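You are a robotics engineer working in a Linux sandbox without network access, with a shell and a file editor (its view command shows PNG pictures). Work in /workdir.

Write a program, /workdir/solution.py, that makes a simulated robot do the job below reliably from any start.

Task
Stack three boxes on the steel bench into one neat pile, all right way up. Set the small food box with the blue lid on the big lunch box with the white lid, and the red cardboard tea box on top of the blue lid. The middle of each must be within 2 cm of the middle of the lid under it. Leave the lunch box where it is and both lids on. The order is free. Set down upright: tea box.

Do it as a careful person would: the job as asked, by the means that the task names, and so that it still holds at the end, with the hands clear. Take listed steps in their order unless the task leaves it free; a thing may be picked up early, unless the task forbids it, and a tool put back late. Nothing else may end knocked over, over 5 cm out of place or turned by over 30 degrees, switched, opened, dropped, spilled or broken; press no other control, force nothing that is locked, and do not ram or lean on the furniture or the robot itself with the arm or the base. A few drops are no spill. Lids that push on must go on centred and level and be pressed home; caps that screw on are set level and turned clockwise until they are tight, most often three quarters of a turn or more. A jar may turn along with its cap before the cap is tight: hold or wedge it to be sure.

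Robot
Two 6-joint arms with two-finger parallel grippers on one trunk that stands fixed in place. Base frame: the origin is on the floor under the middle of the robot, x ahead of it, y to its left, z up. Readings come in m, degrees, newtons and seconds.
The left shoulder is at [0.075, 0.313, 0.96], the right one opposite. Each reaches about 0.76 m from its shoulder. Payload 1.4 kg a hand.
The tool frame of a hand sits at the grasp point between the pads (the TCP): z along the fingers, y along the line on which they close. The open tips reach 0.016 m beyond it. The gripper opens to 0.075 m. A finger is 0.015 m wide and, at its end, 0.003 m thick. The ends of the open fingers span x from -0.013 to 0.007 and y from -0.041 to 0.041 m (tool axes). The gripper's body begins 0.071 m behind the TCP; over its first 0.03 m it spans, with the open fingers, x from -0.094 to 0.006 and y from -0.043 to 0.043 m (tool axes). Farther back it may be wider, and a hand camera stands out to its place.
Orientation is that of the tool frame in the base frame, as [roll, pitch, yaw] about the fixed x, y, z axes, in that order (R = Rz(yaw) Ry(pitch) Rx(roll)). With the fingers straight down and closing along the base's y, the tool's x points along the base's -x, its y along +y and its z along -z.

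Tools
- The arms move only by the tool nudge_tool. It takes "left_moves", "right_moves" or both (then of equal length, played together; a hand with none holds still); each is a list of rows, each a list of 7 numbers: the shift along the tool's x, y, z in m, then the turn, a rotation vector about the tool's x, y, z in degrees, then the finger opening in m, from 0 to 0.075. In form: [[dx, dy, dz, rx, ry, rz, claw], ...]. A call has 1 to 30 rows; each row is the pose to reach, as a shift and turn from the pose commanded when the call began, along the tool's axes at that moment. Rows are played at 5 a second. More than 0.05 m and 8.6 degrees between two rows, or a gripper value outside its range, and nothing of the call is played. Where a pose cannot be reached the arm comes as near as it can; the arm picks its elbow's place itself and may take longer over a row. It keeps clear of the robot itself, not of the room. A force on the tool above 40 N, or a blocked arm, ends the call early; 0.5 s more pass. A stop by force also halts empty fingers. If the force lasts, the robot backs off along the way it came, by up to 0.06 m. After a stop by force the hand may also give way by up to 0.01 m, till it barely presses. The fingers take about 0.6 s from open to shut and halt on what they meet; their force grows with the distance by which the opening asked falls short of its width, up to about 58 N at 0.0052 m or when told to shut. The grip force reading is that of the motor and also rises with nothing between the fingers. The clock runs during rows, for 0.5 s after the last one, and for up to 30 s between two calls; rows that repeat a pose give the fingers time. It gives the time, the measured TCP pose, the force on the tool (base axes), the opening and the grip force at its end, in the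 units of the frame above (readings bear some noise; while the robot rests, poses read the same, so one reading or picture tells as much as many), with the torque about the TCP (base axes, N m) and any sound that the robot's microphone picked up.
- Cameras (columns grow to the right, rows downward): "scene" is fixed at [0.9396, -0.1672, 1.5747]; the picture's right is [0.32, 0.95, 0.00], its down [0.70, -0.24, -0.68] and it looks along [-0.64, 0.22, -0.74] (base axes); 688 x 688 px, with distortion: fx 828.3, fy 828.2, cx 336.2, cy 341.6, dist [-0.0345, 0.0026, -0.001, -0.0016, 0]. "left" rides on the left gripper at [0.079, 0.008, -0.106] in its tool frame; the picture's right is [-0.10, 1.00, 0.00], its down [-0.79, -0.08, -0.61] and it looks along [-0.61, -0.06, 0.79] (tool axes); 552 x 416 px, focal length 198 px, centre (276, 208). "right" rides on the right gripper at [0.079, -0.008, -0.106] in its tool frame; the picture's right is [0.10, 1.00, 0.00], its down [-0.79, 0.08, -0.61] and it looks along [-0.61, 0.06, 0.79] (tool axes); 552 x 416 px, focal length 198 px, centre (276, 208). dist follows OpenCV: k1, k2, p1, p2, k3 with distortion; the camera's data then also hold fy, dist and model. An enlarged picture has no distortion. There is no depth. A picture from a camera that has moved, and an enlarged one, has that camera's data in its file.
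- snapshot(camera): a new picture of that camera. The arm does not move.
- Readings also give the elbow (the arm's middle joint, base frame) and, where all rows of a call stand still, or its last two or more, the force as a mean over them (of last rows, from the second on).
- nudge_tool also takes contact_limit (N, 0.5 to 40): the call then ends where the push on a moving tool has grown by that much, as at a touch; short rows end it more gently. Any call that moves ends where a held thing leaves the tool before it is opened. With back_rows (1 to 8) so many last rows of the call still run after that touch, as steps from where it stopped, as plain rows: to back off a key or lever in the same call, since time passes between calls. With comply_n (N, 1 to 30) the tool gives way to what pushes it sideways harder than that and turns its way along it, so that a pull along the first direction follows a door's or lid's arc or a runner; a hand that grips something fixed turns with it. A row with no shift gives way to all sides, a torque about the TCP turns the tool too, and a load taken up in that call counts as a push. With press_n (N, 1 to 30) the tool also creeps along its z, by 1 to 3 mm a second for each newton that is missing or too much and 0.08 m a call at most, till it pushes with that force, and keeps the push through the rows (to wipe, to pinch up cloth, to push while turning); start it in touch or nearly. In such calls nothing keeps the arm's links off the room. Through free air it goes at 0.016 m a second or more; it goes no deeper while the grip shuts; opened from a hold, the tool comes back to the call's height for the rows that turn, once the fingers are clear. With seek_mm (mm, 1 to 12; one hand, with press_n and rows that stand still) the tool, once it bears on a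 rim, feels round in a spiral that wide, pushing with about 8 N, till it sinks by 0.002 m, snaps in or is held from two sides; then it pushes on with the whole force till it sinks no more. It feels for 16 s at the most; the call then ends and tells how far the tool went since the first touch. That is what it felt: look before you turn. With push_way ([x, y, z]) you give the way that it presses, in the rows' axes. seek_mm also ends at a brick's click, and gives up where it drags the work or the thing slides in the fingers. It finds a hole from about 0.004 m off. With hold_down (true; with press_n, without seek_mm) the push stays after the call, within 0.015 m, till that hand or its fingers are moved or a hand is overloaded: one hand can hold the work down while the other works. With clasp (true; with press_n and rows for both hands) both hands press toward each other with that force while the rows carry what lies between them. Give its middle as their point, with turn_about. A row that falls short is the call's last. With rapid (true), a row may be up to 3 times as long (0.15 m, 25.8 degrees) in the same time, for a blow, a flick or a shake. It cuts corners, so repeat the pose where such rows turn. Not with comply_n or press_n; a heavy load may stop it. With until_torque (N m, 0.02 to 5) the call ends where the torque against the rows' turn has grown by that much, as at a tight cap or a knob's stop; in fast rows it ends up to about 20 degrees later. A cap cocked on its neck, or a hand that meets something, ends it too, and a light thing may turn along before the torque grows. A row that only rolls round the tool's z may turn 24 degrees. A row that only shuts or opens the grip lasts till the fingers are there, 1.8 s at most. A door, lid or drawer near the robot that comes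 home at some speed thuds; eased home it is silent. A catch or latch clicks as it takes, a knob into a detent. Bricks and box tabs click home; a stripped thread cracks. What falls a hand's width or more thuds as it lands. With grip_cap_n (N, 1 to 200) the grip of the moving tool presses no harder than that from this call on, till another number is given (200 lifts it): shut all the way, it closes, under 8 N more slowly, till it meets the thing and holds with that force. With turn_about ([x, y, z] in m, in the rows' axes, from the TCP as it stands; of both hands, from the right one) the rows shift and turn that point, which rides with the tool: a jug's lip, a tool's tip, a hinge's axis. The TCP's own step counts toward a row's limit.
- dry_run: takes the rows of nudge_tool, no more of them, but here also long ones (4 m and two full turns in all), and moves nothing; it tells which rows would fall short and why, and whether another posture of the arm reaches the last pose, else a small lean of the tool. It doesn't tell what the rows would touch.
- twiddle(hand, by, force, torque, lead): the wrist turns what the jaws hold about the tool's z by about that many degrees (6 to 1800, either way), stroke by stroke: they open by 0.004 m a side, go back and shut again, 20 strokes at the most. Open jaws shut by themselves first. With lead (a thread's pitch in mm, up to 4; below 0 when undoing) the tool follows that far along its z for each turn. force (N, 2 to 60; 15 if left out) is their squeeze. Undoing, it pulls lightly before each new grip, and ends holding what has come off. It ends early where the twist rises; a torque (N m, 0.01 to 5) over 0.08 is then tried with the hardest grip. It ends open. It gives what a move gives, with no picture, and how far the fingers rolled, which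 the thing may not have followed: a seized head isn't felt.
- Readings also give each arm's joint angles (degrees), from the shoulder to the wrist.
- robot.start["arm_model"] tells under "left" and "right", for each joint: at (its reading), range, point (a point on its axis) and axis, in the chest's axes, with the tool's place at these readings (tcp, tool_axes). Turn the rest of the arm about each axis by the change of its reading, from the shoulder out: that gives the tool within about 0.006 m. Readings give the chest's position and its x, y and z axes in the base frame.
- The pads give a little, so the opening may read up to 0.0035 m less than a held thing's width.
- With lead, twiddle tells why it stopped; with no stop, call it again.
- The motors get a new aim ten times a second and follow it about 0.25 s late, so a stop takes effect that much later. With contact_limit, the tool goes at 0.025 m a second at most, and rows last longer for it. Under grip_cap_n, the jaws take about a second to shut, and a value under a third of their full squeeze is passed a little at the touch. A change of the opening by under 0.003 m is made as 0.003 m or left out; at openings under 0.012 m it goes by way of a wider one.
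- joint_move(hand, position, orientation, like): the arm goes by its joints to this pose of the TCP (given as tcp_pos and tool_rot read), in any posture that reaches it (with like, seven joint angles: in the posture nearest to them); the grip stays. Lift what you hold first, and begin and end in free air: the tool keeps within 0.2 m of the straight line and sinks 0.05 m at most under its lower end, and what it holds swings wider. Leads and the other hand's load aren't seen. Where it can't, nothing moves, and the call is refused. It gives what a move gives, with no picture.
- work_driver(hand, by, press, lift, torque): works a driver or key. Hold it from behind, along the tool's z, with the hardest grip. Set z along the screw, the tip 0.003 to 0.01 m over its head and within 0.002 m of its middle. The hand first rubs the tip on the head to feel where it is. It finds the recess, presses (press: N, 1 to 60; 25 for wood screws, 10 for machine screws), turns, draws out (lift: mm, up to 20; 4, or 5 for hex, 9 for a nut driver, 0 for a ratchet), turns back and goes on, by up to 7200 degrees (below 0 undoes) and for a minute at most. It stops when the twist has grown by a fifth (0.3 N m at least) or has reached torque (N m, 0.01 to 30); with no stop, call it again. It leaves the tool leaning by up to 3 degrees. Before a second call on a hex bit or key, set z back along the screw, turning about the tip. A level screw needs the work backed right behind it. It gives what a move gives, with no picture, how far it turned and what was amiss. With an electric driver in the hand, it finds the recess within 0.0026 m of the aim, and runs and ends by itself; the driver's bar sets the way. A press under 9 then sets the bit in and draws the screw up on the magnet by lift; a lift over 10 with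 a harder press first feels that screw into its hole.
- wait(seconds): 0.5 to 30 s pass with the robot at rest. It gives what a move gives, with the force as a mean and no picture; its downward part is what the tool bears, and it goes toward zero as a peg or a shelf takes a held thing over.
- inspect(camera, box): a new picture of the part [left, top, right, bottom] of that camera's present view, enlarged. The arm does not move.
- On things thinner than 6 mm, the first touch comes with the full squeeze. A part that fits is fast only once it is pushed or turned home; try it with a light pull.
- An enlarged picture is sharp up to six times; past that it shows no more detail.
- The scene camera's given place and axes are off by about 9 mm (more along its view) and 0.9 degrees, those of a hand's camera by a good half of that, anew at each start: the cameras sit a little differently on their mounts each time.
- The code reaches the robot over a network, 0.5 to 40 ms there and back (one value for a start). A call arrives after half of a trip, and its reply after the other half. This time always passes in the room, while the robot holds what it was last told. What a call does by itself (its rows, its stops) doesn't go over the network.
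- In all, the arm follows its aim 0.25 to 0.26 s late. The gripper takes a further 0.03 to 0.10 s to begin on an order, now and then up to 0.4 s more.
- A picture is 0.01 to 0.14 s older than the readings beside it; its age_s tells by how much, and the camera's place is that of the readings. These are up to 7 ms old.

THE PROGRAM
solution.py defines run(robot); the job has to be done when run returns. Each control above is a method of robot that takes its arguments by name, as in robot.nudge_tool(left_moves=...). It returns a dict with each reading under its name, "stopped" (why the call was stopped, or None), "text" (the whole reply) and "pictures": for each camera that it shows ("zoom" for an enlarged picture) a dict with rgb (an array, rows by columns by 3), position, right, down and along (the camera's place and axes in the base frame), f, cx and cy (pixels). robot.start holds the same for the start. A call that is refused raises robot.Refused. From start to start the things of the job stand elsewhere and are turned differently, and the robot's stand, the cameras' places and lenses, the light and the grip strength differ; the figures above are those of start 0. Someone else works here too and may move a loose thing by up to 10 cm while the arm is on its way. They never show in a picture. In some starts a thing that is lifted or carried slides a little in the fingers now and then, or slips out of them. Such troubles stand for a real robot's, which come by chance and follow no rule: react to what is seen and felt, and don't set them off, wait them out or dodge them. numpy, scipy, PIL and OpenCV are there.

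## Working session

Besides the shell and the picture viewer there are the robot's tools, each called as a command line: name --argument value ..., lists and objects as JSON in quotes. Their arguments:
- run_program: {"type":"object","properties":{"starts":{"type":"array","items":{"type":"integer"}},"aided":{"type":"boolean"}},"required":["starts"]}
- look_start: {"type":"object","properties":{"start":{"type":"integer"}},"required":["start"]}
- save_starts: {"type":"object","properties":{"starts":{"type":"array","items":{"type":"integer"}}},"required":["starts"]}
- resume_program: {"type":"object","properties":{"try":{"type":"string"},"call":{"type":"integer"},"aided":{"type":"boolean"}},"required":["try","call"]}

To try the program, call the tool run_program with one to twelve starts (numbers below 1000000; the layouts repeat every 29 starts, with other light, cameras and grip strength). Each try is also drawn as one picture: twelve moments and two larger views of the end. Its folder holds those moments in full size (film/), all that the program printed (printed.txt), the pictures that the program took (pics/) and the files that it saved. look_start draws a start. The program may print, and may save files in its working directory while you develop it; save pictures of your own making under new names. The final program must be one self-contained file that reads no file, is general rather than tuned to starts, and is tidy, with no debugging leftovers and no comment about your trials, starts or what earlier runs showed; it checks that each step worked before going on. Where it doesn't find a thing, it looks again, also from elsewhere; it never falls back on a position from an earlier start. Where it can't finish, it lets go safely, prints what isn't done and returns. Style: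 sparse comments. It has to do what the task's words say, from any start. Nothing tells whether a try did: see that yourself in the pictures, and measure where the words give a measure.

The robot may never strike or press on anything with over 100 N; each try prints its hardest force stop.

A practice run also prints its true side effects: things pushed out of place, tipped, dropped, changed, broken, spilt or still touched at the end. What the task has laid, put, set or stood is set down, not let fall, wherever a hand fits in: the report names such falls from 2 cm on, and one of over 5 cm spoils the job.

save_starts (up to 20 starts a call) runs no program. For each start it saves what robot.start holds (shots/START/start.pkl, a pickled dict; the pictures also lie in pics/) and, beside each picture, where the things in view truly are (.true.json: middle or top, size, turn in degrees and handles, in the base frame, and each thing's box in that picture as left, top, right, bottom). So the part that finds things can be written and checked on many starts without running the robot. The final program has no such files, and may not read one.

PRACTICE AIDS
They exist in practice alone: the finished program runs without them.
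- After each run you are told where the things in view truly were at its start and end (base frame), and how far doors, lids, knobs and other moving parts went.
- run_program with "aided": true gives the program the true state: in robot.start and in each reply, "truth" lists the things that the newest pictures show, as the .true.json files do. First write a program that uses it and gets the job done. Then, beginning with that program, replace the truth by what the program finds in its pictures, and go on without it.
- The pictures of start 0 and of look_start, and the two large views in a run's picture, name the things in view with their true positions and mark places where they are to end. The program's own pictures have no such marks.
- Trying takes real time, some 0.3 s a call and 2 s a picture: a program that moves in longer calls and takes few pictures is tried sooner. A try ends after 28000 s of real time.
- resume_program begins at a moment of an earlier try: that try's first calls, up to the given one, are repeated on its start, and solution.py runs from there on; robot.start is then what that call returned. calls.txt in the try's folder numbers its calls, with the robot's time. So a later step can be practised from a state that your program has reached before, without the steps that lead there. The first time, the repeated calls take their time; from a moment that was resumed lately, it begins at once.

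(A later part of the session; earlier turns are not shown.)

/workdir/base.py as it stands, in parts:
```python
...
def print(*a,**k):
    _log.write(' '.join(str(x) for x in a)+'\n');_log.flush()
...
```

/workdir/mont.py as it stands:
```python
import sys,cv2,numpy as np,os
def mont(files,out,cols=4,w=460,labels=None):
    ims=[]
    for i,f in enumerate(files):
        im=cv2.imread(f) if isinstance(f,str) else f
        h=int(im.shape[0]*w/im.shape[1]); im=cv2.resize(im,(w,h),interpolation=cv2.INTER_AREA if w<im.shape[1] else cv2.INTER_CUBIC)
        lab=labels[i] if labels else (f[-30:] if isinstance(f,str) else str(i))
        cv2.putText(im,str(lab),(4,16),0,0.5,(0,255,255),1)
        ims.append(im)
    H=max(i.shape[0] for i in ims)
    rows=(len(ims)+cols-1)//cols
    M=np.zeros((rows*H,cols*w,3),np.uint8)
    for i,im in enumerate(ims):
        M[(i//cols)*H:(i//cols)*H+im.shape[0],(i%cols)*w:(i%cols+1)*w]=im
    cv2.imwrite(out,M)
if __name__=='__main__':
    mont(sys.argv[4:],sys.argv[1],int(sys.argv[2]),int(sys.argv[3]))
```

View /workdir/v/a.png

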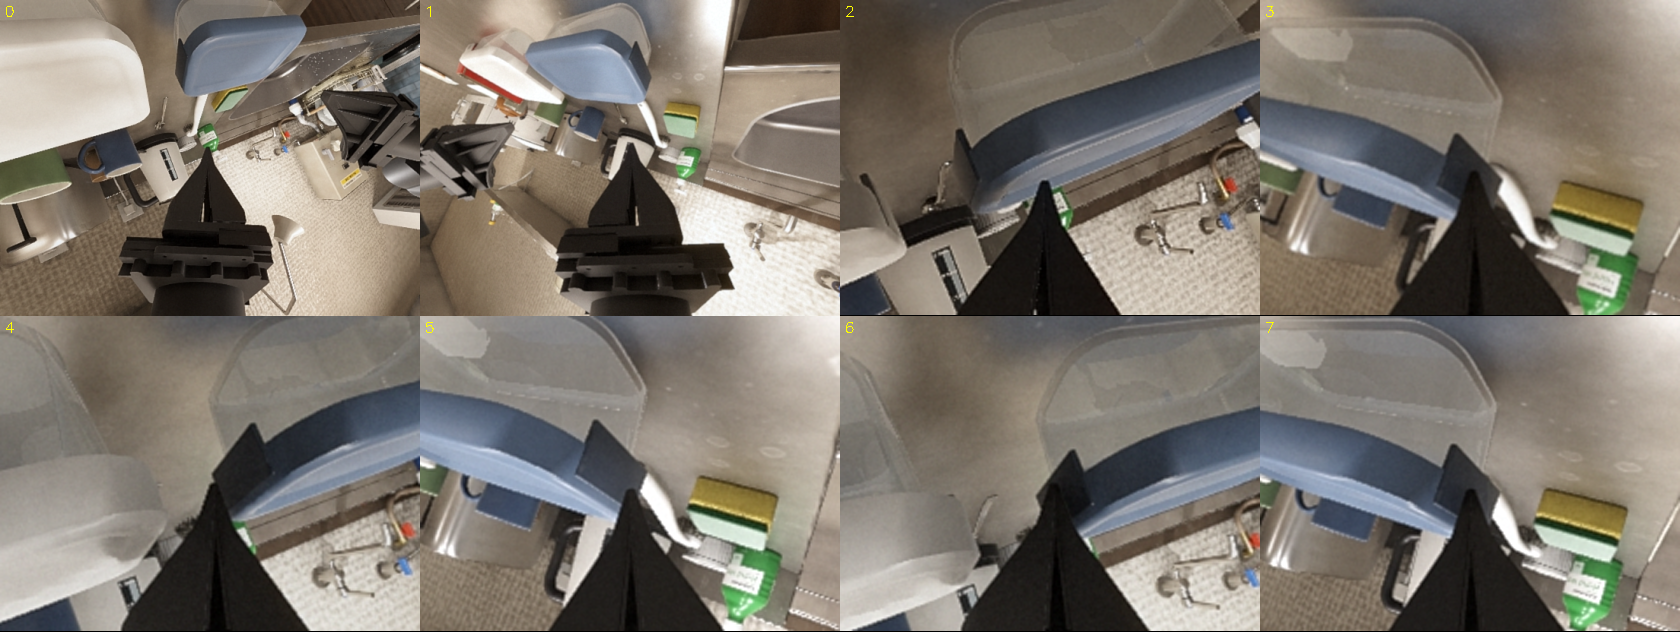

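```bash
mkdir -p /workdir/src && cd /workdir && cat > src/head.py <<'E'
"""Stack the food box on the lunch box and the tea box on the food box."""
import itertools

import cv2
import numpy as np
from scipy.ndimage import gaussian_filter1d
from scipy.spatial.transform import Rotation

BENCH = 0.80
OPEN = 0.075
TIP = np.array([0.0, 0.0, 0.016])
UP = np.array([0.0, 0.0, 1.0])
HANDS = ("left", "right")


def turn(degrees):
    return Rotation.from_rotvec(degrees, degrees=True).as_matrix()


def rotvec(R):
    return Rotation.from_matrix(R).as_rotvec(degrees=True)


def wrap(angle, period=180.0):
    return (angle + period / 2) % period - period / 2


class Pose:
    def __init__(self, p, R=np.eye(3)):
        self.p, self.R = np.array(p, float), np.array(R, float)

    @classmethod
    def upright(cls, x, y, z, yaw):
        return cls([x, y, z], turn([0, 0, yaw]))

    def __mul__(self, other):
        return Pose(self(other.p), self.R @ other.R)

    def __call__(self, points):
        return np.asarray(points, float) @ self.R.T + self.p

    def inv(self):
        return Pose(-self.R.T @ self.p, self.R.T)

    def shifted(self, d):
        return Pose(self.p + d, self.R)

    def turned(self, R, about):
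        return Pose(about + R @ (self.p - about), R @ self.R)

    @property
    def yaw(self):
        return np.degrees(np.arctan2(self.R[1, 0], self.R[0, 0]))

    @property
    def tilt(self):
        return np.degrees(np.arccos(np.clip(self.R[2, 2], -1, 1)))


E
cat > src/vision.py <<'E'
def ring(half_length, half_width, radius, z, steps=6):
    points = []
    for k, (sx, sy) in enumerate([(1, 1), (-1, 1), (-1, -1), (1, -1)]):
        for a in np.radians(90 * k + np.linspace(0, 90, steps)):
            points.append([sx * (half_length - radius) + radius * np.cos(a),
                           sy * (half_width - radius) + radius * np.sin(a), z])
    return np.array(points)


class Shape:
    """The coloured skin of a thing, lofted through rings from the bottom up."""

    def __init__(self, colour, rings, capped=True, tab=0.0):
        self.colour, self.tab = colour, tab
        self.points = np.vstack(rings)
        self.half = np.abs(self.points[:, :2]).max(0)
        self.height = self.points[:, 2].max()
        n = len(rings[0])
        self.faces = [[k * n + i, k * n + (i + 1) % n, (k + 1) * n + (i + 1) % n, (k + 1) * n + i]
                      for k in range(len(rings) - 1) for i in range(n)]
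        if capped:
            self.faces.append(list(range(len(self.points) - n, len(self.points))))
        corners = [self.points[f] for f in self.faces]
        self.centres = np.array([c.mean(0) for c in corners])
        self.normals = np.array([np.cross(c, np.roll(c, -1, 0)).sum(0) for c in corners])
        owner = {(a, b): k for k, f in enumerate(self.faces) for a, b in zip(f, f[1:] + f[:1])}
        self.edges = np.array([(a, b, k, owner.get((b, a), -1)) for (a, b), k in owner.items()])

    def facing(self, eye):
        return ((eye - self.centres) * self.normals).sum(1) > 0

    def outline(self, eye, spacing):
        """Points and directions along the border of the faces that are seen from eye."""
        front = np.append(self.facing(eye), False)
        edges = self.edges[front[self.edges[:, 2]] & ~front[self.edges[:, 3]]]
        a, d = self.points[edges[:, 0]], self.points[edges[:, 1]] - self.points[edges[:, 0]]
        length = np.linalg.norm(d, axis=1)
        ends = np.cumsum(length)
        s = np.arange(spacing / 2, ends[-1] if len(ends) else 0, spacing)
        k = np.searchsorted(ends, s)
        along = d[k] / length[k, None]
        points = a[k] + along * (s - ends[k] + length[k])[:, None]
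        on_tab = ((np.abs(points[:, 1]) < self.tab) & (np.abs(points[:, 0]) > self.half[0] - 0.01)
                  & (points[:, 2] < self.height - 0.012))
        return points[~on_tab], along[~on_tab]


def lid(colour, length, width, radius, top, tab):
    a, b = length / 2, width / 2
    return Shape(colour, [ring(a, b, radius, top - 0.017), ring(a, b, radius, top - 0.004),
                          ring(a - 0.001, b - 0.001, radius - 0.001, top - 0.0012),
                          ring(a - 0.004, b - 0.004, radius - 0.004, top)], tab=tab)


def finger(side, opening):
    rings = []
    for z, back, thick in [(-0.037, -0.052, 0.016), (-0.012, -0.030, 0.007), (0.016, -0.006, 0.003)]:
        lo, hi = sorted([side * opening / 2, side * (opening / 2 + thick)])
        rings.append(np.array([[0.006, hi, z], [back, hi, z], [back, lo, z], [0.006, lo, z]]))
    return Shape("dark", rings)


FOOD = lid("blue", 0.170, 0.098, 0.027, 0.068, tab=0.034)
LUNCH = lid("white", 0.200, 0.135, 0.027, 0.070, tab=0.040)
TEA = Shape("red", [ring(0.070, 0.033, 0.003, 0.0, 2), ring(0.070, 0.033, 0.003, 0.052, 2),
                    ring(0.064, 0.025, 0.003, 0.078, 2)], capped=False)


def ramp(v, lo, hi):
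    return np.clip((v - lo) / (hi - lo), 0, 1)


def likeness(colour, rgb):
    r, g, b = rgb[..., 0], rgb[..., 1], rgb[..., 2]
    if colour == "blue":
        return ramp((b - r) / (b + r + 20), 0.0, 0.16) * ramp((b - g) / (b + g + 20), 0.0, 0.04)
    if colour == "red":
        return ramp((r - g) / (r + g + 15), 0.15, 0.40) * ramp((g - b) / (r + 15), 0.20, 0.10)
    if colour == "white":
        return ramp(g, 60, 190) * ramp((rgb.max(-1) - rgb.min(-1)) / (g + 20), 0.34, 0.20)
    return ramp(rgb.mean(-1), 150, 20)


class View:
    """A picture with the pose of its camera (x right, y down, z along the view)."""

    def __init__(self, picture, pose=None):
        self.rgb = np.asarray(picture["rgb"], np.float32)
        self.f = np.array([picture["f"], picture.get("fy", picture["f"])], float)
        self.centre = np.array([picture["cx"], picture["cy"]], float) - 0.5
        self.dist = picture.get("dist")
        axes = np.column_stack([picture["right"], picture["down"], picture["along"]])
        self.given = Pose(picture["position"], Rotation.from_matrix(axes).as_matrix())
        self.pose = self.given if pose is None else pose
        self.free = np.ones(self.rgb.shape[:2], np.float32)

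    def project(self, points, pose=None):
        d = (pose or self.pose).inv()(points)
        uv = d[..., :2] / np.maximum(d[..., 2:], 1e-3)
        if self.dist is not None:
            k1, k2, p1, p2, _ = self.dist
            x, y = np.clip(uv[..., 0], -1, 1), np.clip(uv[..., 1], -1, 1)
            r2 = x * x + y * y
            k = k1 * r2 + k2 * r2 * r2
            uv = uv + np.stack([x * k + 2 * p1 * x * y + p2 * (r2 + 2 * x * x),
                                y * k + p1 * (r2 + 2 * y * y) + 2 * p2 * x * y], -1)
        return np.clip(uv * self.f + self.centre, -2e4, 2e4)

    def on_plane(self, pixel, z):
        ray = self.pose.R @ np.append((pixel - self.centre) / self.f, 1.0)
        return self.pose.p + ray * (z - self.pose.p[2]) / min(ray[2], -1e-3)

    def sample(self, image, pixels):
        pixels = pixels.astype(np.float32)
        return cv2.remap(image, pixels[..., 0], pixels[..., 1], cv2.INTER_LINEAR)

    def hide(self, points, margin=2):
        points = points[self.pose.inv()(points)[:, 2] > 0.01]
        if len(points) > 2:
            hull = cv2.convexHull(self.project(points).astype(np.int32))
            cv2.fillConvexPoly(self.free, hull, 0.0)
            cv2.polylines(self.free, [hull], True, 0.0, 2 * margin + 1)

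    def silhouette(self, shape, pose):
        mask = np.zeros(self.free.shape, np.uint8)
        pixels = np.round(self.project(pose(shape.points)) * 8).astype(np.int32)
        for k in np.flatnonzero(shape.facing(pose.inv()(self.pose.p))):
            cv2.fillConvexPoly(mask, pixels[shape.faces[k]], 1, shift=3)
        return mask


def find_edges(view, camera, shape, pose, reach):
    """For points on the outline: the way to the colour's edge in m, and its gradient."""
    local, along = shape.outline(pose.inv()(camera.p), 0.003)
    points = pose(local)
    if len(points) == 0:
        return points, points, np.zeros(0), np.zeros(0), np.zeros(0)
    pixels = view.project(points, camera)
    slopes = np.stack([view.project(points + 1e-4 * e, camera) - pixels for e in np.eye(3)], -1) / 1e-4
    tangent = np.einsum("nij,nj->ni", slopes, along @ pose.R.T)
    length = np.linalg.norm(tangent, axis=1) + 1e-9
    tangent /= length[:, None]
    normal = np.column_stack([-tangent[:, 1], tangent[:, 0]])
    gradient = np.einsum("ni,nij->nj", normal, slopes)
    scale = np.linalg.norm(gradient, axis=1) + 1e-9
    pitch = np.clip(0.0005 * scale, 0.5, 1.5)
    half = int(np.clip(reach * np.median(scale / pitch), 3, 60))
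    steps = np.arange(-half - 5, half + 6)
    line = pixels[:, None] + (steps[None] * pitch[:, None])[..., None] * normal[:, None]
    rgb = sum(view.sample(view.rgb, line + k * (pitch[:, None] * tangent)[:, None]) for k in (-2, 0, 2)) / 3
    free = view.sample(view.free, line) > 0.99
    like = likeness(shape.colour, rgb)
    change = np.linalg.norm(gaussian_filter1d(rgb, 1.0, axis=1, order=1), axis=2)
    i = np.arange(5, len(steps) - 5)
    inside = (like[:, i - 3] + like[:, i - 5]) / 2
    drop = inside - (like[:, i + 3] + like[:, i + 5]) / 2
    strength = change[:, i] / (change[:, i] + 4)
    score = strength * inside * (0.5 + 0.5 * np.clip(3 * drop, -1, 1) if shape.colour == "white" else drop)
    score *= (change[:, i] >= change[:, i - 1]) & (change[:, i] >= change[:, i + 1])
    score *= free[:, i - 5] & free[:, i] & free[:, i + 5]
    best = (score * (1 - 0.5 * (steps[i] / half) ** 2)).argmax(1)
    rows, j = np.arange(len(best)), best + 5
    lo, mid, hi = change[rows, j - 1], change[rows, j], change[rows, j + 1]
    offset = (steps[j] + np.clip(0.5 * (lo - hi) / np.minimum(lo - 2 * mid + hi, -1e-6), -0.5, 0.5)) * pitch
    seen = free[:, half + 5] * np.clip(length / scale, 0, 1)
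    return points, gradient / scale[:, None], offset / scale, ramp(score[rows, best], 0.03, 0.2) * seen, seen


def fit(view, things, pivot, slack, reaches=(0.012, 0.008, 0.005, 0.003, 0.002, 0.002)):
    """Adjust camera and things to the picture's edges.

    things holds (shape, pose, slack); a slack gives the doubt in x, y, z (m) and about them (degrees).
    Returns the camera's pose, the things' poses, and for each thing the share of its visible
    outline that met an edge and that outline's length.
    """
    poses = [view.pose] + [pose for _, pose, _ in things]
    sigma = np.concatenate([slack] + [s for _, _, s in things]) * np.tile([1, 1, 1] + [np.pi / 180] * 3, len(poses))
    total = np.zeros(len(sigma))
    for reach in reaches:
        rows, gaps, weights, spans = [], [], [], []
        for k, (shape, _, _) in enumerate(things, 1):
            points, g, gap, weight, seen = find_edges(view, poses[0], shape, poses[k], reach)
            J = np.zeros((len(gap), len(sigma)))
            J[:, :6] = -np.hstack([g, np.cross(points - pivot - total[:3], g)])
            J[:, 6 * k:6 * k + 6] = np.hstack([g, np.cross(points - poses[k].p, g)])
            rows.append(J * sigma), gaps.append(gap), weights.append(weight), spans.append(seen)
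        J, gap, weight = np.vstack(rows), np.concatenate(gaps), np.concatenate(weights)
        step = np.zeros(len(sigma))
        for tolerance in reach * np.array([1.0, 0.6, 0.4, 0.3, 0.25, 0.25]):
            w = weight / (1 + ((gap - J @ step) / tolerance) ** 2) ** 2 / max(0.0012, reach / 3) ** 2
            step = np.linalg.solve(J.T @ (J * w[:, None]) + np.eye(len(sigma)), J.T @ (w * gap) - total / sigma)
        step *= sigma
        centres = [pivot + total[:3]] + [pose.p for pose in poses[1:]]
        poses = [pose.turned(turn(np.degrees(d[3:])), c).shifted(d[:3])
                 for pose, c, d in zip(poses, centres, step.reshape(-1, 6))]
        total += step
    support = [((w * (np.abs(g) < 0.0015)).sum() / max(s.sum(), 1), 0.003 * s.sum())
               for g, w, s in zip(gaps, weights, spans)]
    return poses[0], poses[1:], support


def find_lid(view, shape, base, near=None, count=3):
    """Rough upright poses of a lid, best first, from a top view of the picture."""
    cell = 0.003
    xs, ys = np.arange(0.18, 0.82, cell), np.arange(-0.70, 0.60, cell)
    if near is not None:
        xs, ys = (np.arange(c - 0.26, c + 0.26, cell) for c in near[:2])
    grid = np.stack([*np.meshgrid(xs, ys), np.full((len(ys), len(xs)), base + shape.height - 0.004)], -1)
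    pixels = view.project(grid)
    rgb = view.sample(cv2.GaussianBlur(view.rgb, (0, 0), 1.0), pixels)
    free = cv2.erode((view.sample(view.free, pixels) > 0.99).astype(np.float32), np.ones((3, 3)))
    like = likeness(shape.colour, rgb)
    gx, gy = (cv2.Sobel(rgb, cv2.CV_32F, dx, 1 - dx) / 8 for dx in (1, 0))
    size = np.sqrt((gx * gx + gy * gy).sum(2))
    edge = size / (size + 6) * free
    cos2, sin2 = (gx * gx - gy * gy).sum(2) / (size ** 2 + 1), (2 * gx * gy).sum(2) / (size ** 2 + 1)
    plain = like * (1 - ramp(size, 5, 20)) * free
    n = int((np.hypot(*shape.half) + 0.015) / cell)
    u, v = np.meshgrid(*[np.arange(-n, n + 1) * cell] * 2)

    def mean(image, kernel):
        return cv2.filter2D(image, -1, (kernel / np.abs(kernel).sum()).astype(np.float32),
                            borderType=cv2.BORDER_CONSTANT)

    best, best_yaw = np.zeros_like(like), np.zeros_like(like)
    for yaw in range(0, 180, 6):
        d = outline_distance(np.stack([u, v], -1) @ turn([0, 0, yaw])[:2, :2], shape.half, 0.027)
        rim, core = np.exp(-(d / 0.004) ** 2), 1.0 * (d < -0.006)
        way = 2 * np.arctan2(*np.gradient(d))
        shown = mean(free, core)
        filled = mean(plain, core) / (shown + 0.05)
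        border = mean(edge * cos2, rim * np.cos(way)) * np.abs(rim * np.cos(way)).sum() / rim.sum()
        border += mean(edge * sin2, rim * np.sin(way)) * np.abs(rim * np.sin(way)).sum() / rim.sum()
        score = filled ** 2 * np.maximum(border, 0) / (mean(free, rim) + 0.25) * (shown > 0.35)
        best_yaw[score > best] = yaw
        best = np.maximum(best, score)
    found = []
    for _ in range(count):
        i, j = np.unravel_index(best.argmax(), best.shape)
        if best[i, j] > 0.04:
            found.append((best[i, j], Pose.upright(xs[j], ys[i], base, best_yaw[i, j])))
        cv2.circle(best, (int(j), int(i)), 10, 0, -1)
    return found


def outline_distance(xy, half, radius):
    q = np.abs(xy) - (np.asarray(half) - radius)
    return np.linalg.norm(np.maximum(q, 0), axis=-1) + np.minimum(q.max(-1), 0) - radius
E
cat > dev.py <<'E'
import json,pickle,os,glob,time
exec(open('/workdir/src/head.py').read()+open('/workdir/src/vision.py').read())
from mont import mont
np.set_printoptions(precision=4,suppress=True,linewidth=170)
STARTS=[s for s in range(200) if os.path.exists(f'/workdir/shots/{s}/start.pkl')]
def load(s):
    st=pickle.load(open(f'/workdir/shots/{s}/start.pkl','rb'));tr={}
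    for c in('scene','left','right'):
        for t in json.load(open(f'/workdir/shots/{s}/pics/000_{c}.true.json'))['things']:
            if t['name'] in('food box','lunch box','tea box'): tr[t['name'].split()[0]]=Pose.upright(*t['centre'][:2],0.8,t['yaw'])
    return st,tr
def pic(path):
    d={k:(np.array(v) if isinstance(v,list) else v) for k,v in json.load(open(path[:-4]+'.json')).items()}
    d['rgb']=cv2.imread(path)[...,::-1];return d
def draw(view,cam,things,k=2,crop=True):
    im=cv2.resize(view.rgb[...,::-1].astype(np.uint8),None,fx=k,fy=k,interpolation=cv2.INTER_CUBIC);U=[]
    for sh,p in things:
        u=(view.project(p(sh.outline(p.inv()(cam.p),0.003)[0]),cam)+0.5)*k-0.5;U.append(u)
        for x,y in u: cv2.circle(im,(int(round(x)),int(round(y))),1,(0,255,0),-1)
    if crop:
        U=np.vstack(U);c=(U.min(0)+U.max(0))/2;h=(U.max(0)-U.min(0)).max()/2+15*k
        im=cv2.getRectSubPix(im,(int(2*h),int(2*h)),tuple(map(float,c)))
    return im
E
cat > t4.py <<'E'
from dev import *
for s in STARTS:
    st,tr=load(s);v=View(st['pictures']['scene']);o=[]
    t=time.time()
    for n,sh in(('food',FOOD),('lunch',LUNCH)):
        f=find_lid(v,sh,BENCH)
        if not f: o.append('none');continue
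        c,(p,),(sup,)=fit(v,[(sh,f[0][1],[.02,.02,1e-5,1e-3,1e-3,10])],v.pose.p,[1e-5]*6)
        o.append('%.2f/%.2f e%s y%.1f sup %.2f'%(f[0][0],f[1][0] if len(f)>1 else 0,np.round((p.p-tr[n].p)[:2]*1000),wrap(p.yaw-tr[n].yaw),sup[0]))
    print(s,' | '.join(o))
print(time.time()-t)
E
python3 t4.py
```

```text
0 0.04/0.00 e[  3. -21.] y0.7 sup 0.42 | 0.46/0.27 e[  6. -18.] y0.9 sup 0.58
1 0.08/0.05 e[ 286. -173.] y-84.0 sup 0.21 | 0.57/0.26 e[  9. -26.] y0.2 sup 0.93
2 none | 0.46/0.28 e[-10.  36.] y-0.2 sup 0.64
3 0.13/0.05 e[-1. 28.] y-0.7 sup 0.67 | 0.56/0.19 e[ 0. 20.] y0.9 sup 0.81
4 none | 0.44/0.29 e[-25.  -0.] y1.4 sup 0.68
5 0.06/0.00 e[-17. -13.] y0.0 sup 0.48 | 0.54/0.22 e[-16.  -9.] y0.1 sup 0.58
6 0.15/0.06 e[-3. -0.] y-1.8 sup 0.70 | 0.57/0.31 e[-4. -1.] y-0.4 sup 0.98
7 none | 0.56/0.32 e[-5. -3.] y-0.1 sup 0.97
8 0.05/0.00 e[-4. -8.] y1.1 sup 0.69 | 0.44/0.33 e[-3. -5.] y0.5 sup 0.67
9 0.29/0.12 e[-13.  15.] y-1.2 sup 0.89 | 0.58/0.20 e[-14.  14.] y-0.9 sup 0.80
10 0.05/0.00 e[ 267. -133.] y-72.9 sup 0.21 | 0.41/0.20 e[12. 23.] y-0.7 sup 0.58
11 0.16/0.05 e[-16.  10.] y1.0 sup 0.68 | 0.46/0.28 e[-15.   5.] y-2.3 sup 0.59
12 none | 0.38/0.19 e[ 6. 31.] y-2.4 sup 0.59
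13 none | 0.60/0.28 e[-19. -26.] y-0.6 sup 0.95
14 none | 0.55/0.26 e[10. -3.] y0.7 sup 0.72
15 0.18/0.11 e[ 268. -171.] y-83.5 sup 0.25 | 0.57/0.20 e[-14. -18.] y-0.1 sup 0.94
16 0.05/0.00 e[-14. -64.] y0.6 sup 0.13 | 0.31/0.17 e[-15. -53.] y1.1 sup 0.52
17 none | 0.44/0.21 e[21.  2.] y0.1 sup 0.95
18 0.11/0.00 e[ 3. -8.] y-0.6 sup 0.59 | 0.52/0.21 e[-0. -2.] y-0.8 sup 0.69
19 0.13/0.08 e[20. 15.] y-0.9 sup 0.62 | 0.50/0.20 e[21. 20.] y-0.8 sup 0.66
20 0.06/0.05 e[ 269. -149.] y-78.9 sup 0.22 | 0.55/0.24 e[ -4. -11.] y0.6 sup 0.94
21 0.07/0.06 e[ 261. -158.] y76.4 sup 0.19 | 0.56/0.21 e[-27.  13.] y-0.7 sup 0.82
23 0.08/0.06 e[ 262. -157.] y-73.3 sup 0.23 | 0.54/0.20 e[ -2. -16.] y0.1 sup 0.95
24 0.08/0.06 e[ 256. -142.] y-73.9 sup 0.29 | 0.45/0.23 e[-10.   6.] y-0.3 sup 0.67
25 0.05/0.00 e[ 7. 21.] y0.8 sup 0.44 | 0.58/0.33 e[12. 24.] y0.5 sup 0.83
27 none | 0.42/0.23 e[17. -3.] y-0.5 sup 0.73
28 0.12/0.04 e[13. -2.] y-0.6 sup 0.51 | 0.59/0.19 e[10. -4.] y-0.8 sup 0.73
29 none | 0.36/0.23 e[-14. -18.] y-0.9 sup 0.60
30 0.05/0.00 e[ 284. -155.] y85.8 sup 0.20 | 0.50/0.33 e[1. 1.] y-0.5 sup 0.69
31 0.05/0.00 e[8. 7.] y0.2 sup 0.62 | 0.48/0.18 e[8. 9.] y-0.2 sup 0.78
32 0.08/0.00 e[  4. -14.] y-2.5 sup 0.47 | 0.57/0.20 e[  5. -17.] y-0.2 sup 0.91
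33 none | 0.43/0.22 e[ 8. 29.] y0.8 sup 0.61
34 0.15/0.05 e[11. 15.] y0.5 sup 0.56 | 0.37/0.16 e[14. 22.] y0.5 sup 0.64
35 0.18/0.10 e[ -5. -14.] y-0.7 sup 0.90 | 0.57/0.21 e[ -9. -18.] y-1.2 sup 0.98
36 0.08/0.04 e[-24.  16.] y-1.3 sup 0.43 | 0.47/0.19 e[-25.  24.] y1.4 sup 0.60
37 0.14/0.05 e[  6. -28.] y-0.4 sup 0.53 | 0.49/0.19 e[  4. -21.] y-0.3 sup 0.60
38 0.10/0.00 e[ 15. -11.] y-1.4 sup 0.53 | 0.59/0.24 e[ 16. -17.] y0.4 sup 0.90
39 none | 0.44/0.27 e[-6. 26.] y-1.6 sup 0.64
1.6452629566192627
```

```bash
cd /workdir && ls && cat src/head.py && cat src/vision.py && cat dev.py t4.py
```

```text
base.py
dev.py
exp.py
kin.py
log.txt
mont.py
pics
runs
shots
show_truth.py
solution.py
src
start0
t1.py
t2.py
t3.py
t3b.py
t4.py
v
"""Stack the food box on the lunch box and the tea box on the food box."""
import itertools

import cv2
import numpy as np
from scipy.ndimage import gaussian_filter1d
from scipy.spatial.transform import Rotation

BENCH = 0.80
OPEN = 0.075
TIP = np.array([0.0, 0.0, 0.016])
UP = np.array([0.0, 0.0, 1.0])
HANDS = ("left", "right")


def turn(degrees):
    return Rotation.from_rotvec(degrees, degrees=True).as_matrix()


def rotvec(R):
    return Rotation.from_matrix(R).as_rotvec(degrees=True)


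def wrap(angle, period=180.0):
    return (angle + period / 2) % period - period / 2


class Pose:
    def __init__(self, p, R=np.eye(3)):
        self.p, self.R = np.array(p, float), np.array(R, float)

    @classmethod
    def upright(cls, x, y, z, yaw):
        return cls([x, y, z], turn([0, 0, yaw]))

    def __mul__(self, other):
        return Pose(self(other.p), self.R @ other.R)

    def __call__(self, points):
        return np.asarray(points, float) @ self.R.T + self.p

    def inv(self):
        return Pose(-self.R.T @ self.p, self.R.T)

    def shifted(self, d):
        return Pose(self.p + d, self.R)

    def turned(self, R, about):
        return Pose(about + R @ (self.p - about), R @ self.R)

    @property
    def yaw(self):
        return np.degrees(np.arctan2(self.R[1, 0], self.R[0, 0]))

    @property
    def tilt(self):
        return np.degrees(np.arccos(np.clip(self.R[2, 2], -1, 1)))


def ring(half_length, half_width, radius, z, steps=6):
    points = []
    for k, (sx, sy) in enumerate([(1, 1), (-1, 1), (-1, -1), (1, -1)]):
        for a in np.radians(90 * k + np.linspace(0, 90, steps)):
            points.append([sx * (half_length - radius) + radius * np.cos(a),
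                           sy * (half_width - radius) + radius * np.sin(a), z])
    return np.array(points)


class Shape:
    """The coloured skin of a thing, lofted through rings from the bottom up."""

    def __init__(self, colour, rings, capped=True, tab=0.0):
        self.colour, self.tab = colour, tab
        self.points = np.vstack(rings)
        self.half = np.abs(self.points[:, :2]).max(0)
        self.height = self.points[:, 2].max()
        n = len(rings[0])
        self.faces = [[k * n + i, k * n + (i + 1) % n, (k + 1) * n + (i + 1) % n, (k + 1) * n + i]
                      for k in range(len(rings) - 1) for i in range(n)]
        if capped:
            self.faces.append(list(range(len(self.points) - n, len(self.points))))
        corners = [self.points[f] for f in self.faces]
        self.centres = np.array([c.mean(0) for c in corners])
        self.normals = np.array([np.cross(c, np.roll(c, -1, 0)).sum(0) for c in corners])
        owner = {(a, b): k for k, f in enumerate(self.faces) for a, b in zip(f, f[1:] + f[:1])}
        self.edges = np.array([(a, b, k, owner.get((b, a), -1)) for (a, b), k in owner.items()])

    def facing(self, eye):
        return ((eye - self.centres) * self.normals).sum(1) > 0

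    def outline(self, eye, spacing):
        """Points and directions along the border of the faces that are seen from eye."""
        front = np.append(self.facing(eye), False)
        edges = self.edges[front[self.edges[:, 2]] & ~front[self.edges[:, 3]]]
        a, d = self.points[edges[:, 0]], self.points[edges[:, 1]] - self.points[edges[:, 0]]
        length = np.linalg.norm(d, axis=1)
        ends = np.cumsum(length)
        s = np.arange(spacing / 2, ends[-1] if len(ends) else 0, spacing)
        k = np.searchsorted(ends, s)
        along = d[k] / length[k, None]
        points = a[k] + along * (s - ends[k] + length[k])[:, None]
        on_tab = ((np.abs(points[:, 1]) < self.tab) & (np.abs(points[:, 0]) > self.half[0] - 0.01)
                  & (points[:, 2] < self.height - 0.012))
        return points[~on_tab], along[~on_tab]


def lid(colour, length, width, radius, top, tab):
    a, b = length / 2, width / 2
    return Shape(colour, [ring(a, b, radius, top - 0.017), ring(a, b, radius, top - 0.004),
                          ring(a - 0.001, b - 0.001, radius - 0.001, top - 0.0012),
                          ring(a - 0.004, b - 0.004, radius - 0.004, top)], tab=tab)


def finger(side, opening):
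    rings = []
    for z, back, thick in [(-0.037, -0.052, 0.016), (-0.012, -0.030, 0.007), (0.016, -0.006, 0.003)]:
        lo, hi = sorted([side * opening / 2, side * (opening / 2 + thick)])
        rings.append(np.array([[0.006, hi, z], [back, hi, z], [back, lo, z], [0.006, lo, z]]))
    return Shape("dark", rings)


FOOD = lid("blue", 0.170, 0.098, 0.027, 0.068, tab=0.034)
LUNCH = lid("white", 0.200, 0.135, 0.027, 0.070, tab=0.040)
TEA = Shape("red", [ring(0.070, 0.033, 0.003, 0.0, 2), ring(0.070, 0.033, 0.003, 0.052, 2),
                    ring(0.064, 0.025, 0.003, 0.078, 2)], capped=False)


def ramp(v, lo, hi):
    return np.clip((v - lo) / (hi - lo), 0, 1)


def likeness(colour, rgb):
    r, g, b = rgb[..., 0], rgb[..., 1], rgb[..., 2]
    if colour == "blue":
        return ramp((b - r) / (b + r + 20), 0.0, 0.16) * ramp((b - g) / (b + g + 20), 0.0, 0.04)
    if colour == "red":
        return ramp((r - g) / (r + g + 15), 0.15, 0.40) * ramp((g - b) / (r + 15), 0.20, 0.10)
    if colour == "white":
        return ramp(g, 60, 190) * ramp((rgb.max(-1) - rgb.min(-1)) / (g + 20), 0.34, 0.20)
    return ramp(rgb.mean(-1), 150, 20)


class View:
    """A picture with the pose of its camera (x right, y down, z along the view)."""

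    def __init__(self, picture, pose=None):
        self.rgb = np.asarray(picture["rgb"], np.float32)
        self.f = np.array([picture["f"], picture.get("fy", picture["f"])], float)
        self.centre = np.array([picture["cx"], picture["cy"]], float) - 0.5
        self.dist = picture.get("dist")
        axes = np.column_stack([picture["right"], picture["down"], picture["along"]])
        self.given = Pose(picture["position"], Rotation.from_matrix(axes).as_matrix())
        self.pose = self.given if pose is None else pose
        self.free = np.ones(self.rgb.shape[:2], np.float32)

    def project(self, points, pose=None):
        d = (pose or self.pose).inv()(points)
        uv = d[..., :2] / np.maximum(d[..., 2:], 1e-3)
        if self.dist is not None:
            k1, k2, p1, p2, _ = self.dist
            x, y = np.clip(uv[..., 0], -1, 1), np.clip(uv[..., 1], -1, 1)
            r2 = x * x + y * y
            k = k1 * r2 + k2 * r2 * r2
            uv = uv + np.stack([x * k + 2 * p1 * x * y + p2 * (r2 + 2 * x * x),
                                y * k + p1 * (r2 + 2 * y * y) + 2 * p2 * x * y], -1)
        return np.clip(uv * self.f + self.centre, -2e4, 2e4)

    def on_plane(self, pixel, z):
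        ray = self.pose.R @ np.append((pixel - self.centre) / self.f, 1.0)
        return self.pose.p + ray * (z - self.pose.p[2]) / min(ray[2], -1e-3)

    def sample(self, image, pixels):
        pixels = pixels.astype(np.float32)
        return cv2.remap(image, pixels[..., 0], pixels[..., 1], cv2.INTER_LINEAR)

    def hide(self, points, margin=2):
        points = points[self.pose.inv()(points)[:, 2] > 0.01]
        if len(points) > 2:
            hull = cv2.convexHull(self.project(points).astype(np.int32))
            cv2.fillConvexPoly(self.free, hull, 0.0)
            cv2.polylines(self.free, [hull], True, 0.0, 2 * margin + 1)

    def silhouette(self, shape, pose):
        mask = np.zeros(self.free.shape, np.uint8)
        pixels = np.round(self.project(pose(shape.points)) * 8).astype(np.int32)
        for k in np.flatnonzero(shape.facing(pose.inv()(self.pose.p))):
            cv2.fillConvexPoly(mask, pixels[shape.faces[k]], 1, shift=3)
        return mask


def find_edges(view, camera, shape, pose, reach):
    """For points on the outline: the way to the colour's edge in m, and its gradient."""
    local, along = shape.outline(pose.inv()(camera.p), 0.003)
    points = pose(local)
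    if len(points) == 0:
        return points, points, np.zeros(0), np.zeros(0), np.zeros(0)
    pixels = view.project(points, camera)
    slopes = np.stack([view.project(points + 1e-4 * e, camera) - pixels for e in np.eye(3)], -1) / 1e-4
    tangent = np.einsum("nij,nj->ni", slopes, along @ pose.R.T)
    length = np.linalg.norm(tangent, axis=1) + 1e-9
    tangent /= length[:, None]
    normal = np.column_stack([-tangent[:, 1], tangent[:, 0]])
    gradient = np.einsum("ni,nij->nj", normal, slopes)
    scale = np.linalg.norm(gradient, axis=1) + 1e-9
    pitch = np.clip(0.0005 * scale, 0.5, 1.5)
    half = int(np.clip(reach * np.median(scale / pitch), 3, 60))
    steps = np.arange(-half - 5, half + 6)
    line = pixels[:, None] + (steps[None] * pitch[:, None])[..., None] * normal[:, None]
    rgb = sum(view.sample(view.rgb, line + k * (pitch[:, None] * tangent)[:, None]) for k in (-2, 0, 2)) / 3
    free = view.sample(view.free, line) > 0.99
    like = likeness(shape.colour, rgb)
    change = np.linalg.norm(gaussian_filter1d(rgb, 1.0, axis=1, order=1), axis=2)
    i = np.arange(5, len(steps) - 5)
    inside = (like[:, i - 3] + like[:, i - 5]) / 2
    drop = inside - (like[:, i + 3] + like[:, i + 5]) / 2
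    strength = change[:, i] / (change[:, i] + 4)
    score = strength * inside * (0.5 + 0.5 * np.clip(3 * drop, -1, 1) if shape.colour == "white" else drop)
    score *= (change[:, i] >= change[:, i - 1]) & (change[:, i] >= change[:, i + 1])
    score *= free[:, i - 5] & free[:, i] & free[:, i + 5]
    best = (score * (1 - 0.5 * (steps[i] / half) ** 2)).argmax(1)
    rows, j = np.arange(len(best)), best + 5
    lo, mid, hi = change[rows, j - 1], change[rows, j], change[rows, j + 1]
    offset = (steps[j] + np.clip(0.5 * (lo - hi) / np.minimum(lo - 2 * mid + hi, -1e-6), -0.5, 0.5)) * pitch
    seen = free[:, half + 5] * np.clip(length / scale, 0, 1)
    return points, gradient / scale[:, None], offset / scale, ramp(score[rows, best], 0.03, 0.2) * seen, seen


def fit(view, things, pivot, slack, reaches=(0.012, 0.008, 0.005, 0.003, 0.002, 0.002)):
    """Adjust camera and things to the picture's edges.

    things holds (shape, pose, slack); a slack gives the doubt in x, y, z (m) and about them (degrees).
    Returns the camera's pose, the things' poses, and for each thing the share of its visible
    outline that met an edge and that outline's length.
    """
    poses = [view.pose] + [pose for _, pose, _ in things]
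    sigma = np.concatenate([slack] + [s for _, _, s in things]) * np.tile([1, 1, 1] + [np.pi / 180] * 3, len(poses))
    total = np.zeros(len(sigma))
    for reach in reaches:
        rows, gaps, weights, spans = [], [], [], []
        for k, (shape, _, _) in enumerate(things, 1):
            points, g, gap, weight, seen = find_edges(view, poses[0], shape, poses[k], reach)
            J = np.zeros((len(gap), len(sigma)))
            J[:, :6] = -np.hstack([g, np.cross(points - pivot - total[:3], g)])
            J[:, 6 * k:6 * k + 6] = np.hstack([g, np.cross(points - poses[k].p, g)])
            rows.append(J * sigma), gaps.append(gap), weights.append(weight), spans.append(seen)
        J, gap, weight = np.vstack(rows), np.concatenate(gaps), np.concatenate(weights)
        step = np.zeros(len(sigma))
        for tolerance in reach * np.array([1.0, 0.6, 0.4, 0.3, 0.25, 0.25]):
            w = weight / (1 + ((gap - J @ step) / tolerance) ** 2) ** 2 / max(0.0012, reach / 3) ** 2
            step = np.linalg.solve(J.T @ (J * w[:, None]) + np.eye(len(sigma)), J.T @ (w * gap) - total / sigma)
        step *= sigma
        centres = [pivot + total[:3]] + [pose.p for pose in poses[1:]]
        poses = [pose.turned(turn(np.degrees(d[3:])), c).shifted(d[:3])
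                 for pose, c, d in zip(poses, centres, step.reshape(-1, 6))]
        total += step
    support = [((w * (np.abs(g) < 0.0015)).sum() / max(s.sum(), 1), 0.003 * s.sum())
               for g, w, s in zip(gaps, weights, spans)]
    return poses[0], poses[1:], support


def find_lid(view, shape, base, near=None, count=3):
    """Rough upright poses of a lid, best first, from a top view of the picture."""
    cell = 0.003
    xs, ys = np.arange(0.18, 0.82, cell), np.arange(-0.70, 0.60, cell)
    if near is not None:
        xs, ys = (np.arange(c - 0.26, c + 0.26, cell) for c in near[:2])
    grid = np.stack([*np.meshgrid(xs, ys), np.full((len(ys), len(xs)), base + shape.height - 0.004)], -1)
    pixels = view.project(grid)
    rgb = view.sample(cv2.GaussianBlur(view.rgb, (0, 0), 1.0), pixels)
    free = cv2.erode((view.sample(view.free, pixels) > 0.99).astype(np.float32), np.ones((3, 3)))
    like = likeness(shape.colour, rgb)
    gx, gy = (cv2.Sobel(rgb, cv2.CV_32F, dx, 1 - dx) / 8 for dx in (1, 0))
    size = np.sqrt((gx * gx + gy * gy).sum(2))
    edge = size / (size + 6) * free
    cos2, sin2 = (gx * gx - gy * gy).sum(2) / (size ** 2 + 1), (2 * gx * gy).sum(2) / (size ** 2 + 1)
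    plain = like * (1 - ramp(size, 5, 20)) * free
    n = int((np.hypot(*shape.half) + 0.015) / cell)
    u, v = np.meshgrid(*[np.arange(-n, n + 1) * cell] * 2)

    def mean(image, kernel):
        return cv2.filter2D(image, -1, (kernel / np.abs(kernel).sum()).astype(np.float32),
                            borderType=cv2.BORDER_CONSTANT)

    best, best_yaw = np.zeros_like(like), np.zeros_like(like)
    for yaw in range(0, 180, 6):
        d = outline_distance(np.stack([u, v], -1) @ turn([0, 0, yaw])[:2, :2], shape.half, 0.027)
        rim, core = np.exp(-(d / 0.004) ** 2), 1.0 * (d < -0.006)
        way = 2 * np.arctan2(*np.gradient(d))
        shown = mean(free, core)
        filled = mean(plain, core) / (shown + 0.05)
        border = mean(edge * cos2, rim * np.cos(way)) * np.abs(rim * np.cos(way)).sum() / rim.sum()
        border += mean(edge * sin2, rim * np.sin(way)) * np.abs(rim * np.sin(way)).sum() / rim.sum()
        score = filled ** 2 * np.maximum(border, 0) / (mean(free, rim) + 0.25) * (shown > 0.35)
        best_yaw[score > best] = yaw
        best = np.maximum(best, score)
    found = []
    for _ in range(count):
        i, j = np.unravel_index(best.argmax(), best.shape)
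        if best[i, j] > 0.04:
            found.append((best[i, j], Pose.upright(xs[j], ys[i], base, best_yaw[i, j])))
        cv2.circle(best, (int(j), int(i)), 10, 0, -1)
    return found


def outline_distance(xy, half, radius):
    q = np.abs(xy) - (np.asarray(half) - radius)
    return np.linalg.norm(np.maximum(q, 0), axis=-1) + np.minimum(q.max(-1), 0) - radius
import json,pickle,os,glob,time
exec(open('/workdir/src/head.py').read()+open('/workdir/src/vision.py').read())
from mont import mont
np.set_printoptions(precision=4,suppress=True,linewidth=170)
STARTS=[s for s in range(200) if os.path.exists(f'/workdir/shots/{s}/start.pkl')]
def load(s):
    st=pickle.load(open(f'/workdir/shots/{s}/start.pkl','rb'));tr={}
    for c in('scene','left','right'):
        for t in json.load(open(f'/workdir/shots/{s}/pics/000_{c}.true.json'))['things']:
            if t['name'] in('food box','lunch box','tea box'): tr[t['name'].split()[0]]=Pose.upright(*t['centre'][:2],0.8,t['yaw'])
    return st,tr
def pic(path):
    d={k:(np.array(v) if isinstance(v,list) else v) for k,v in json.load(open(path[:-4]+'.json')).items()}
    d['rgb']=cv2.imread(path)[...,::-1];return d
def draw(view,cam,things,k=2,crop=True):
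    im=cv2.resize(view.rgb[...,::-1].astype(np.uint8),None,fx=k,fy=k,interpolation=cv2.INTER_CUBIC);U=[]
    for sh,p in things:
        u=(view.project(p(sh.outline(p.inv()(cam.p),0.003)[0]),cam)+0.5)*k-0.5;U.append(u)
        for x,y in u: cv2.circle(im,(int(round(x)),int(round(y))),1,(0,255,0),-1)
    if crop:
        U=np.vstack(U);c=(U.min(0)+U.max(0))/2;h=(U.max(0)-U.min(0)).max()/2+15*k
        im=cv2.getRectSubPix(im,(int(2*h),int(2*h)),tuple(map(float,c)))
    return im
from dev import *
for s in STARTS:
    st,tr=load(s);v=View(st['pictures']['scene']);o=[]
    t=time.time()
    for n,sh in(('food',FOOD),('lunch',LUNCH)):
        f=find_lid(v,sh,BENCH)
        if not f: o.append('none');continue
        c,(p,),(sup,)=fit(v,[(sh,f[0][1],[.02,.02,1e-5,1e-3,1e-3,10])],v.pose.p,[1e-5]*6)
        o.append('%.2f/%.2f e%s y%.1f sup %.2f'%(f[0][0],f[1][0] if len(f)>1 else 0,np.round((p.p-tr[n].p)[:2]*1000),wrap(p.yaw-tr[n].yaw),sup[0]))
    print(s,' | '.join(o))
print(time.time()-t)
```

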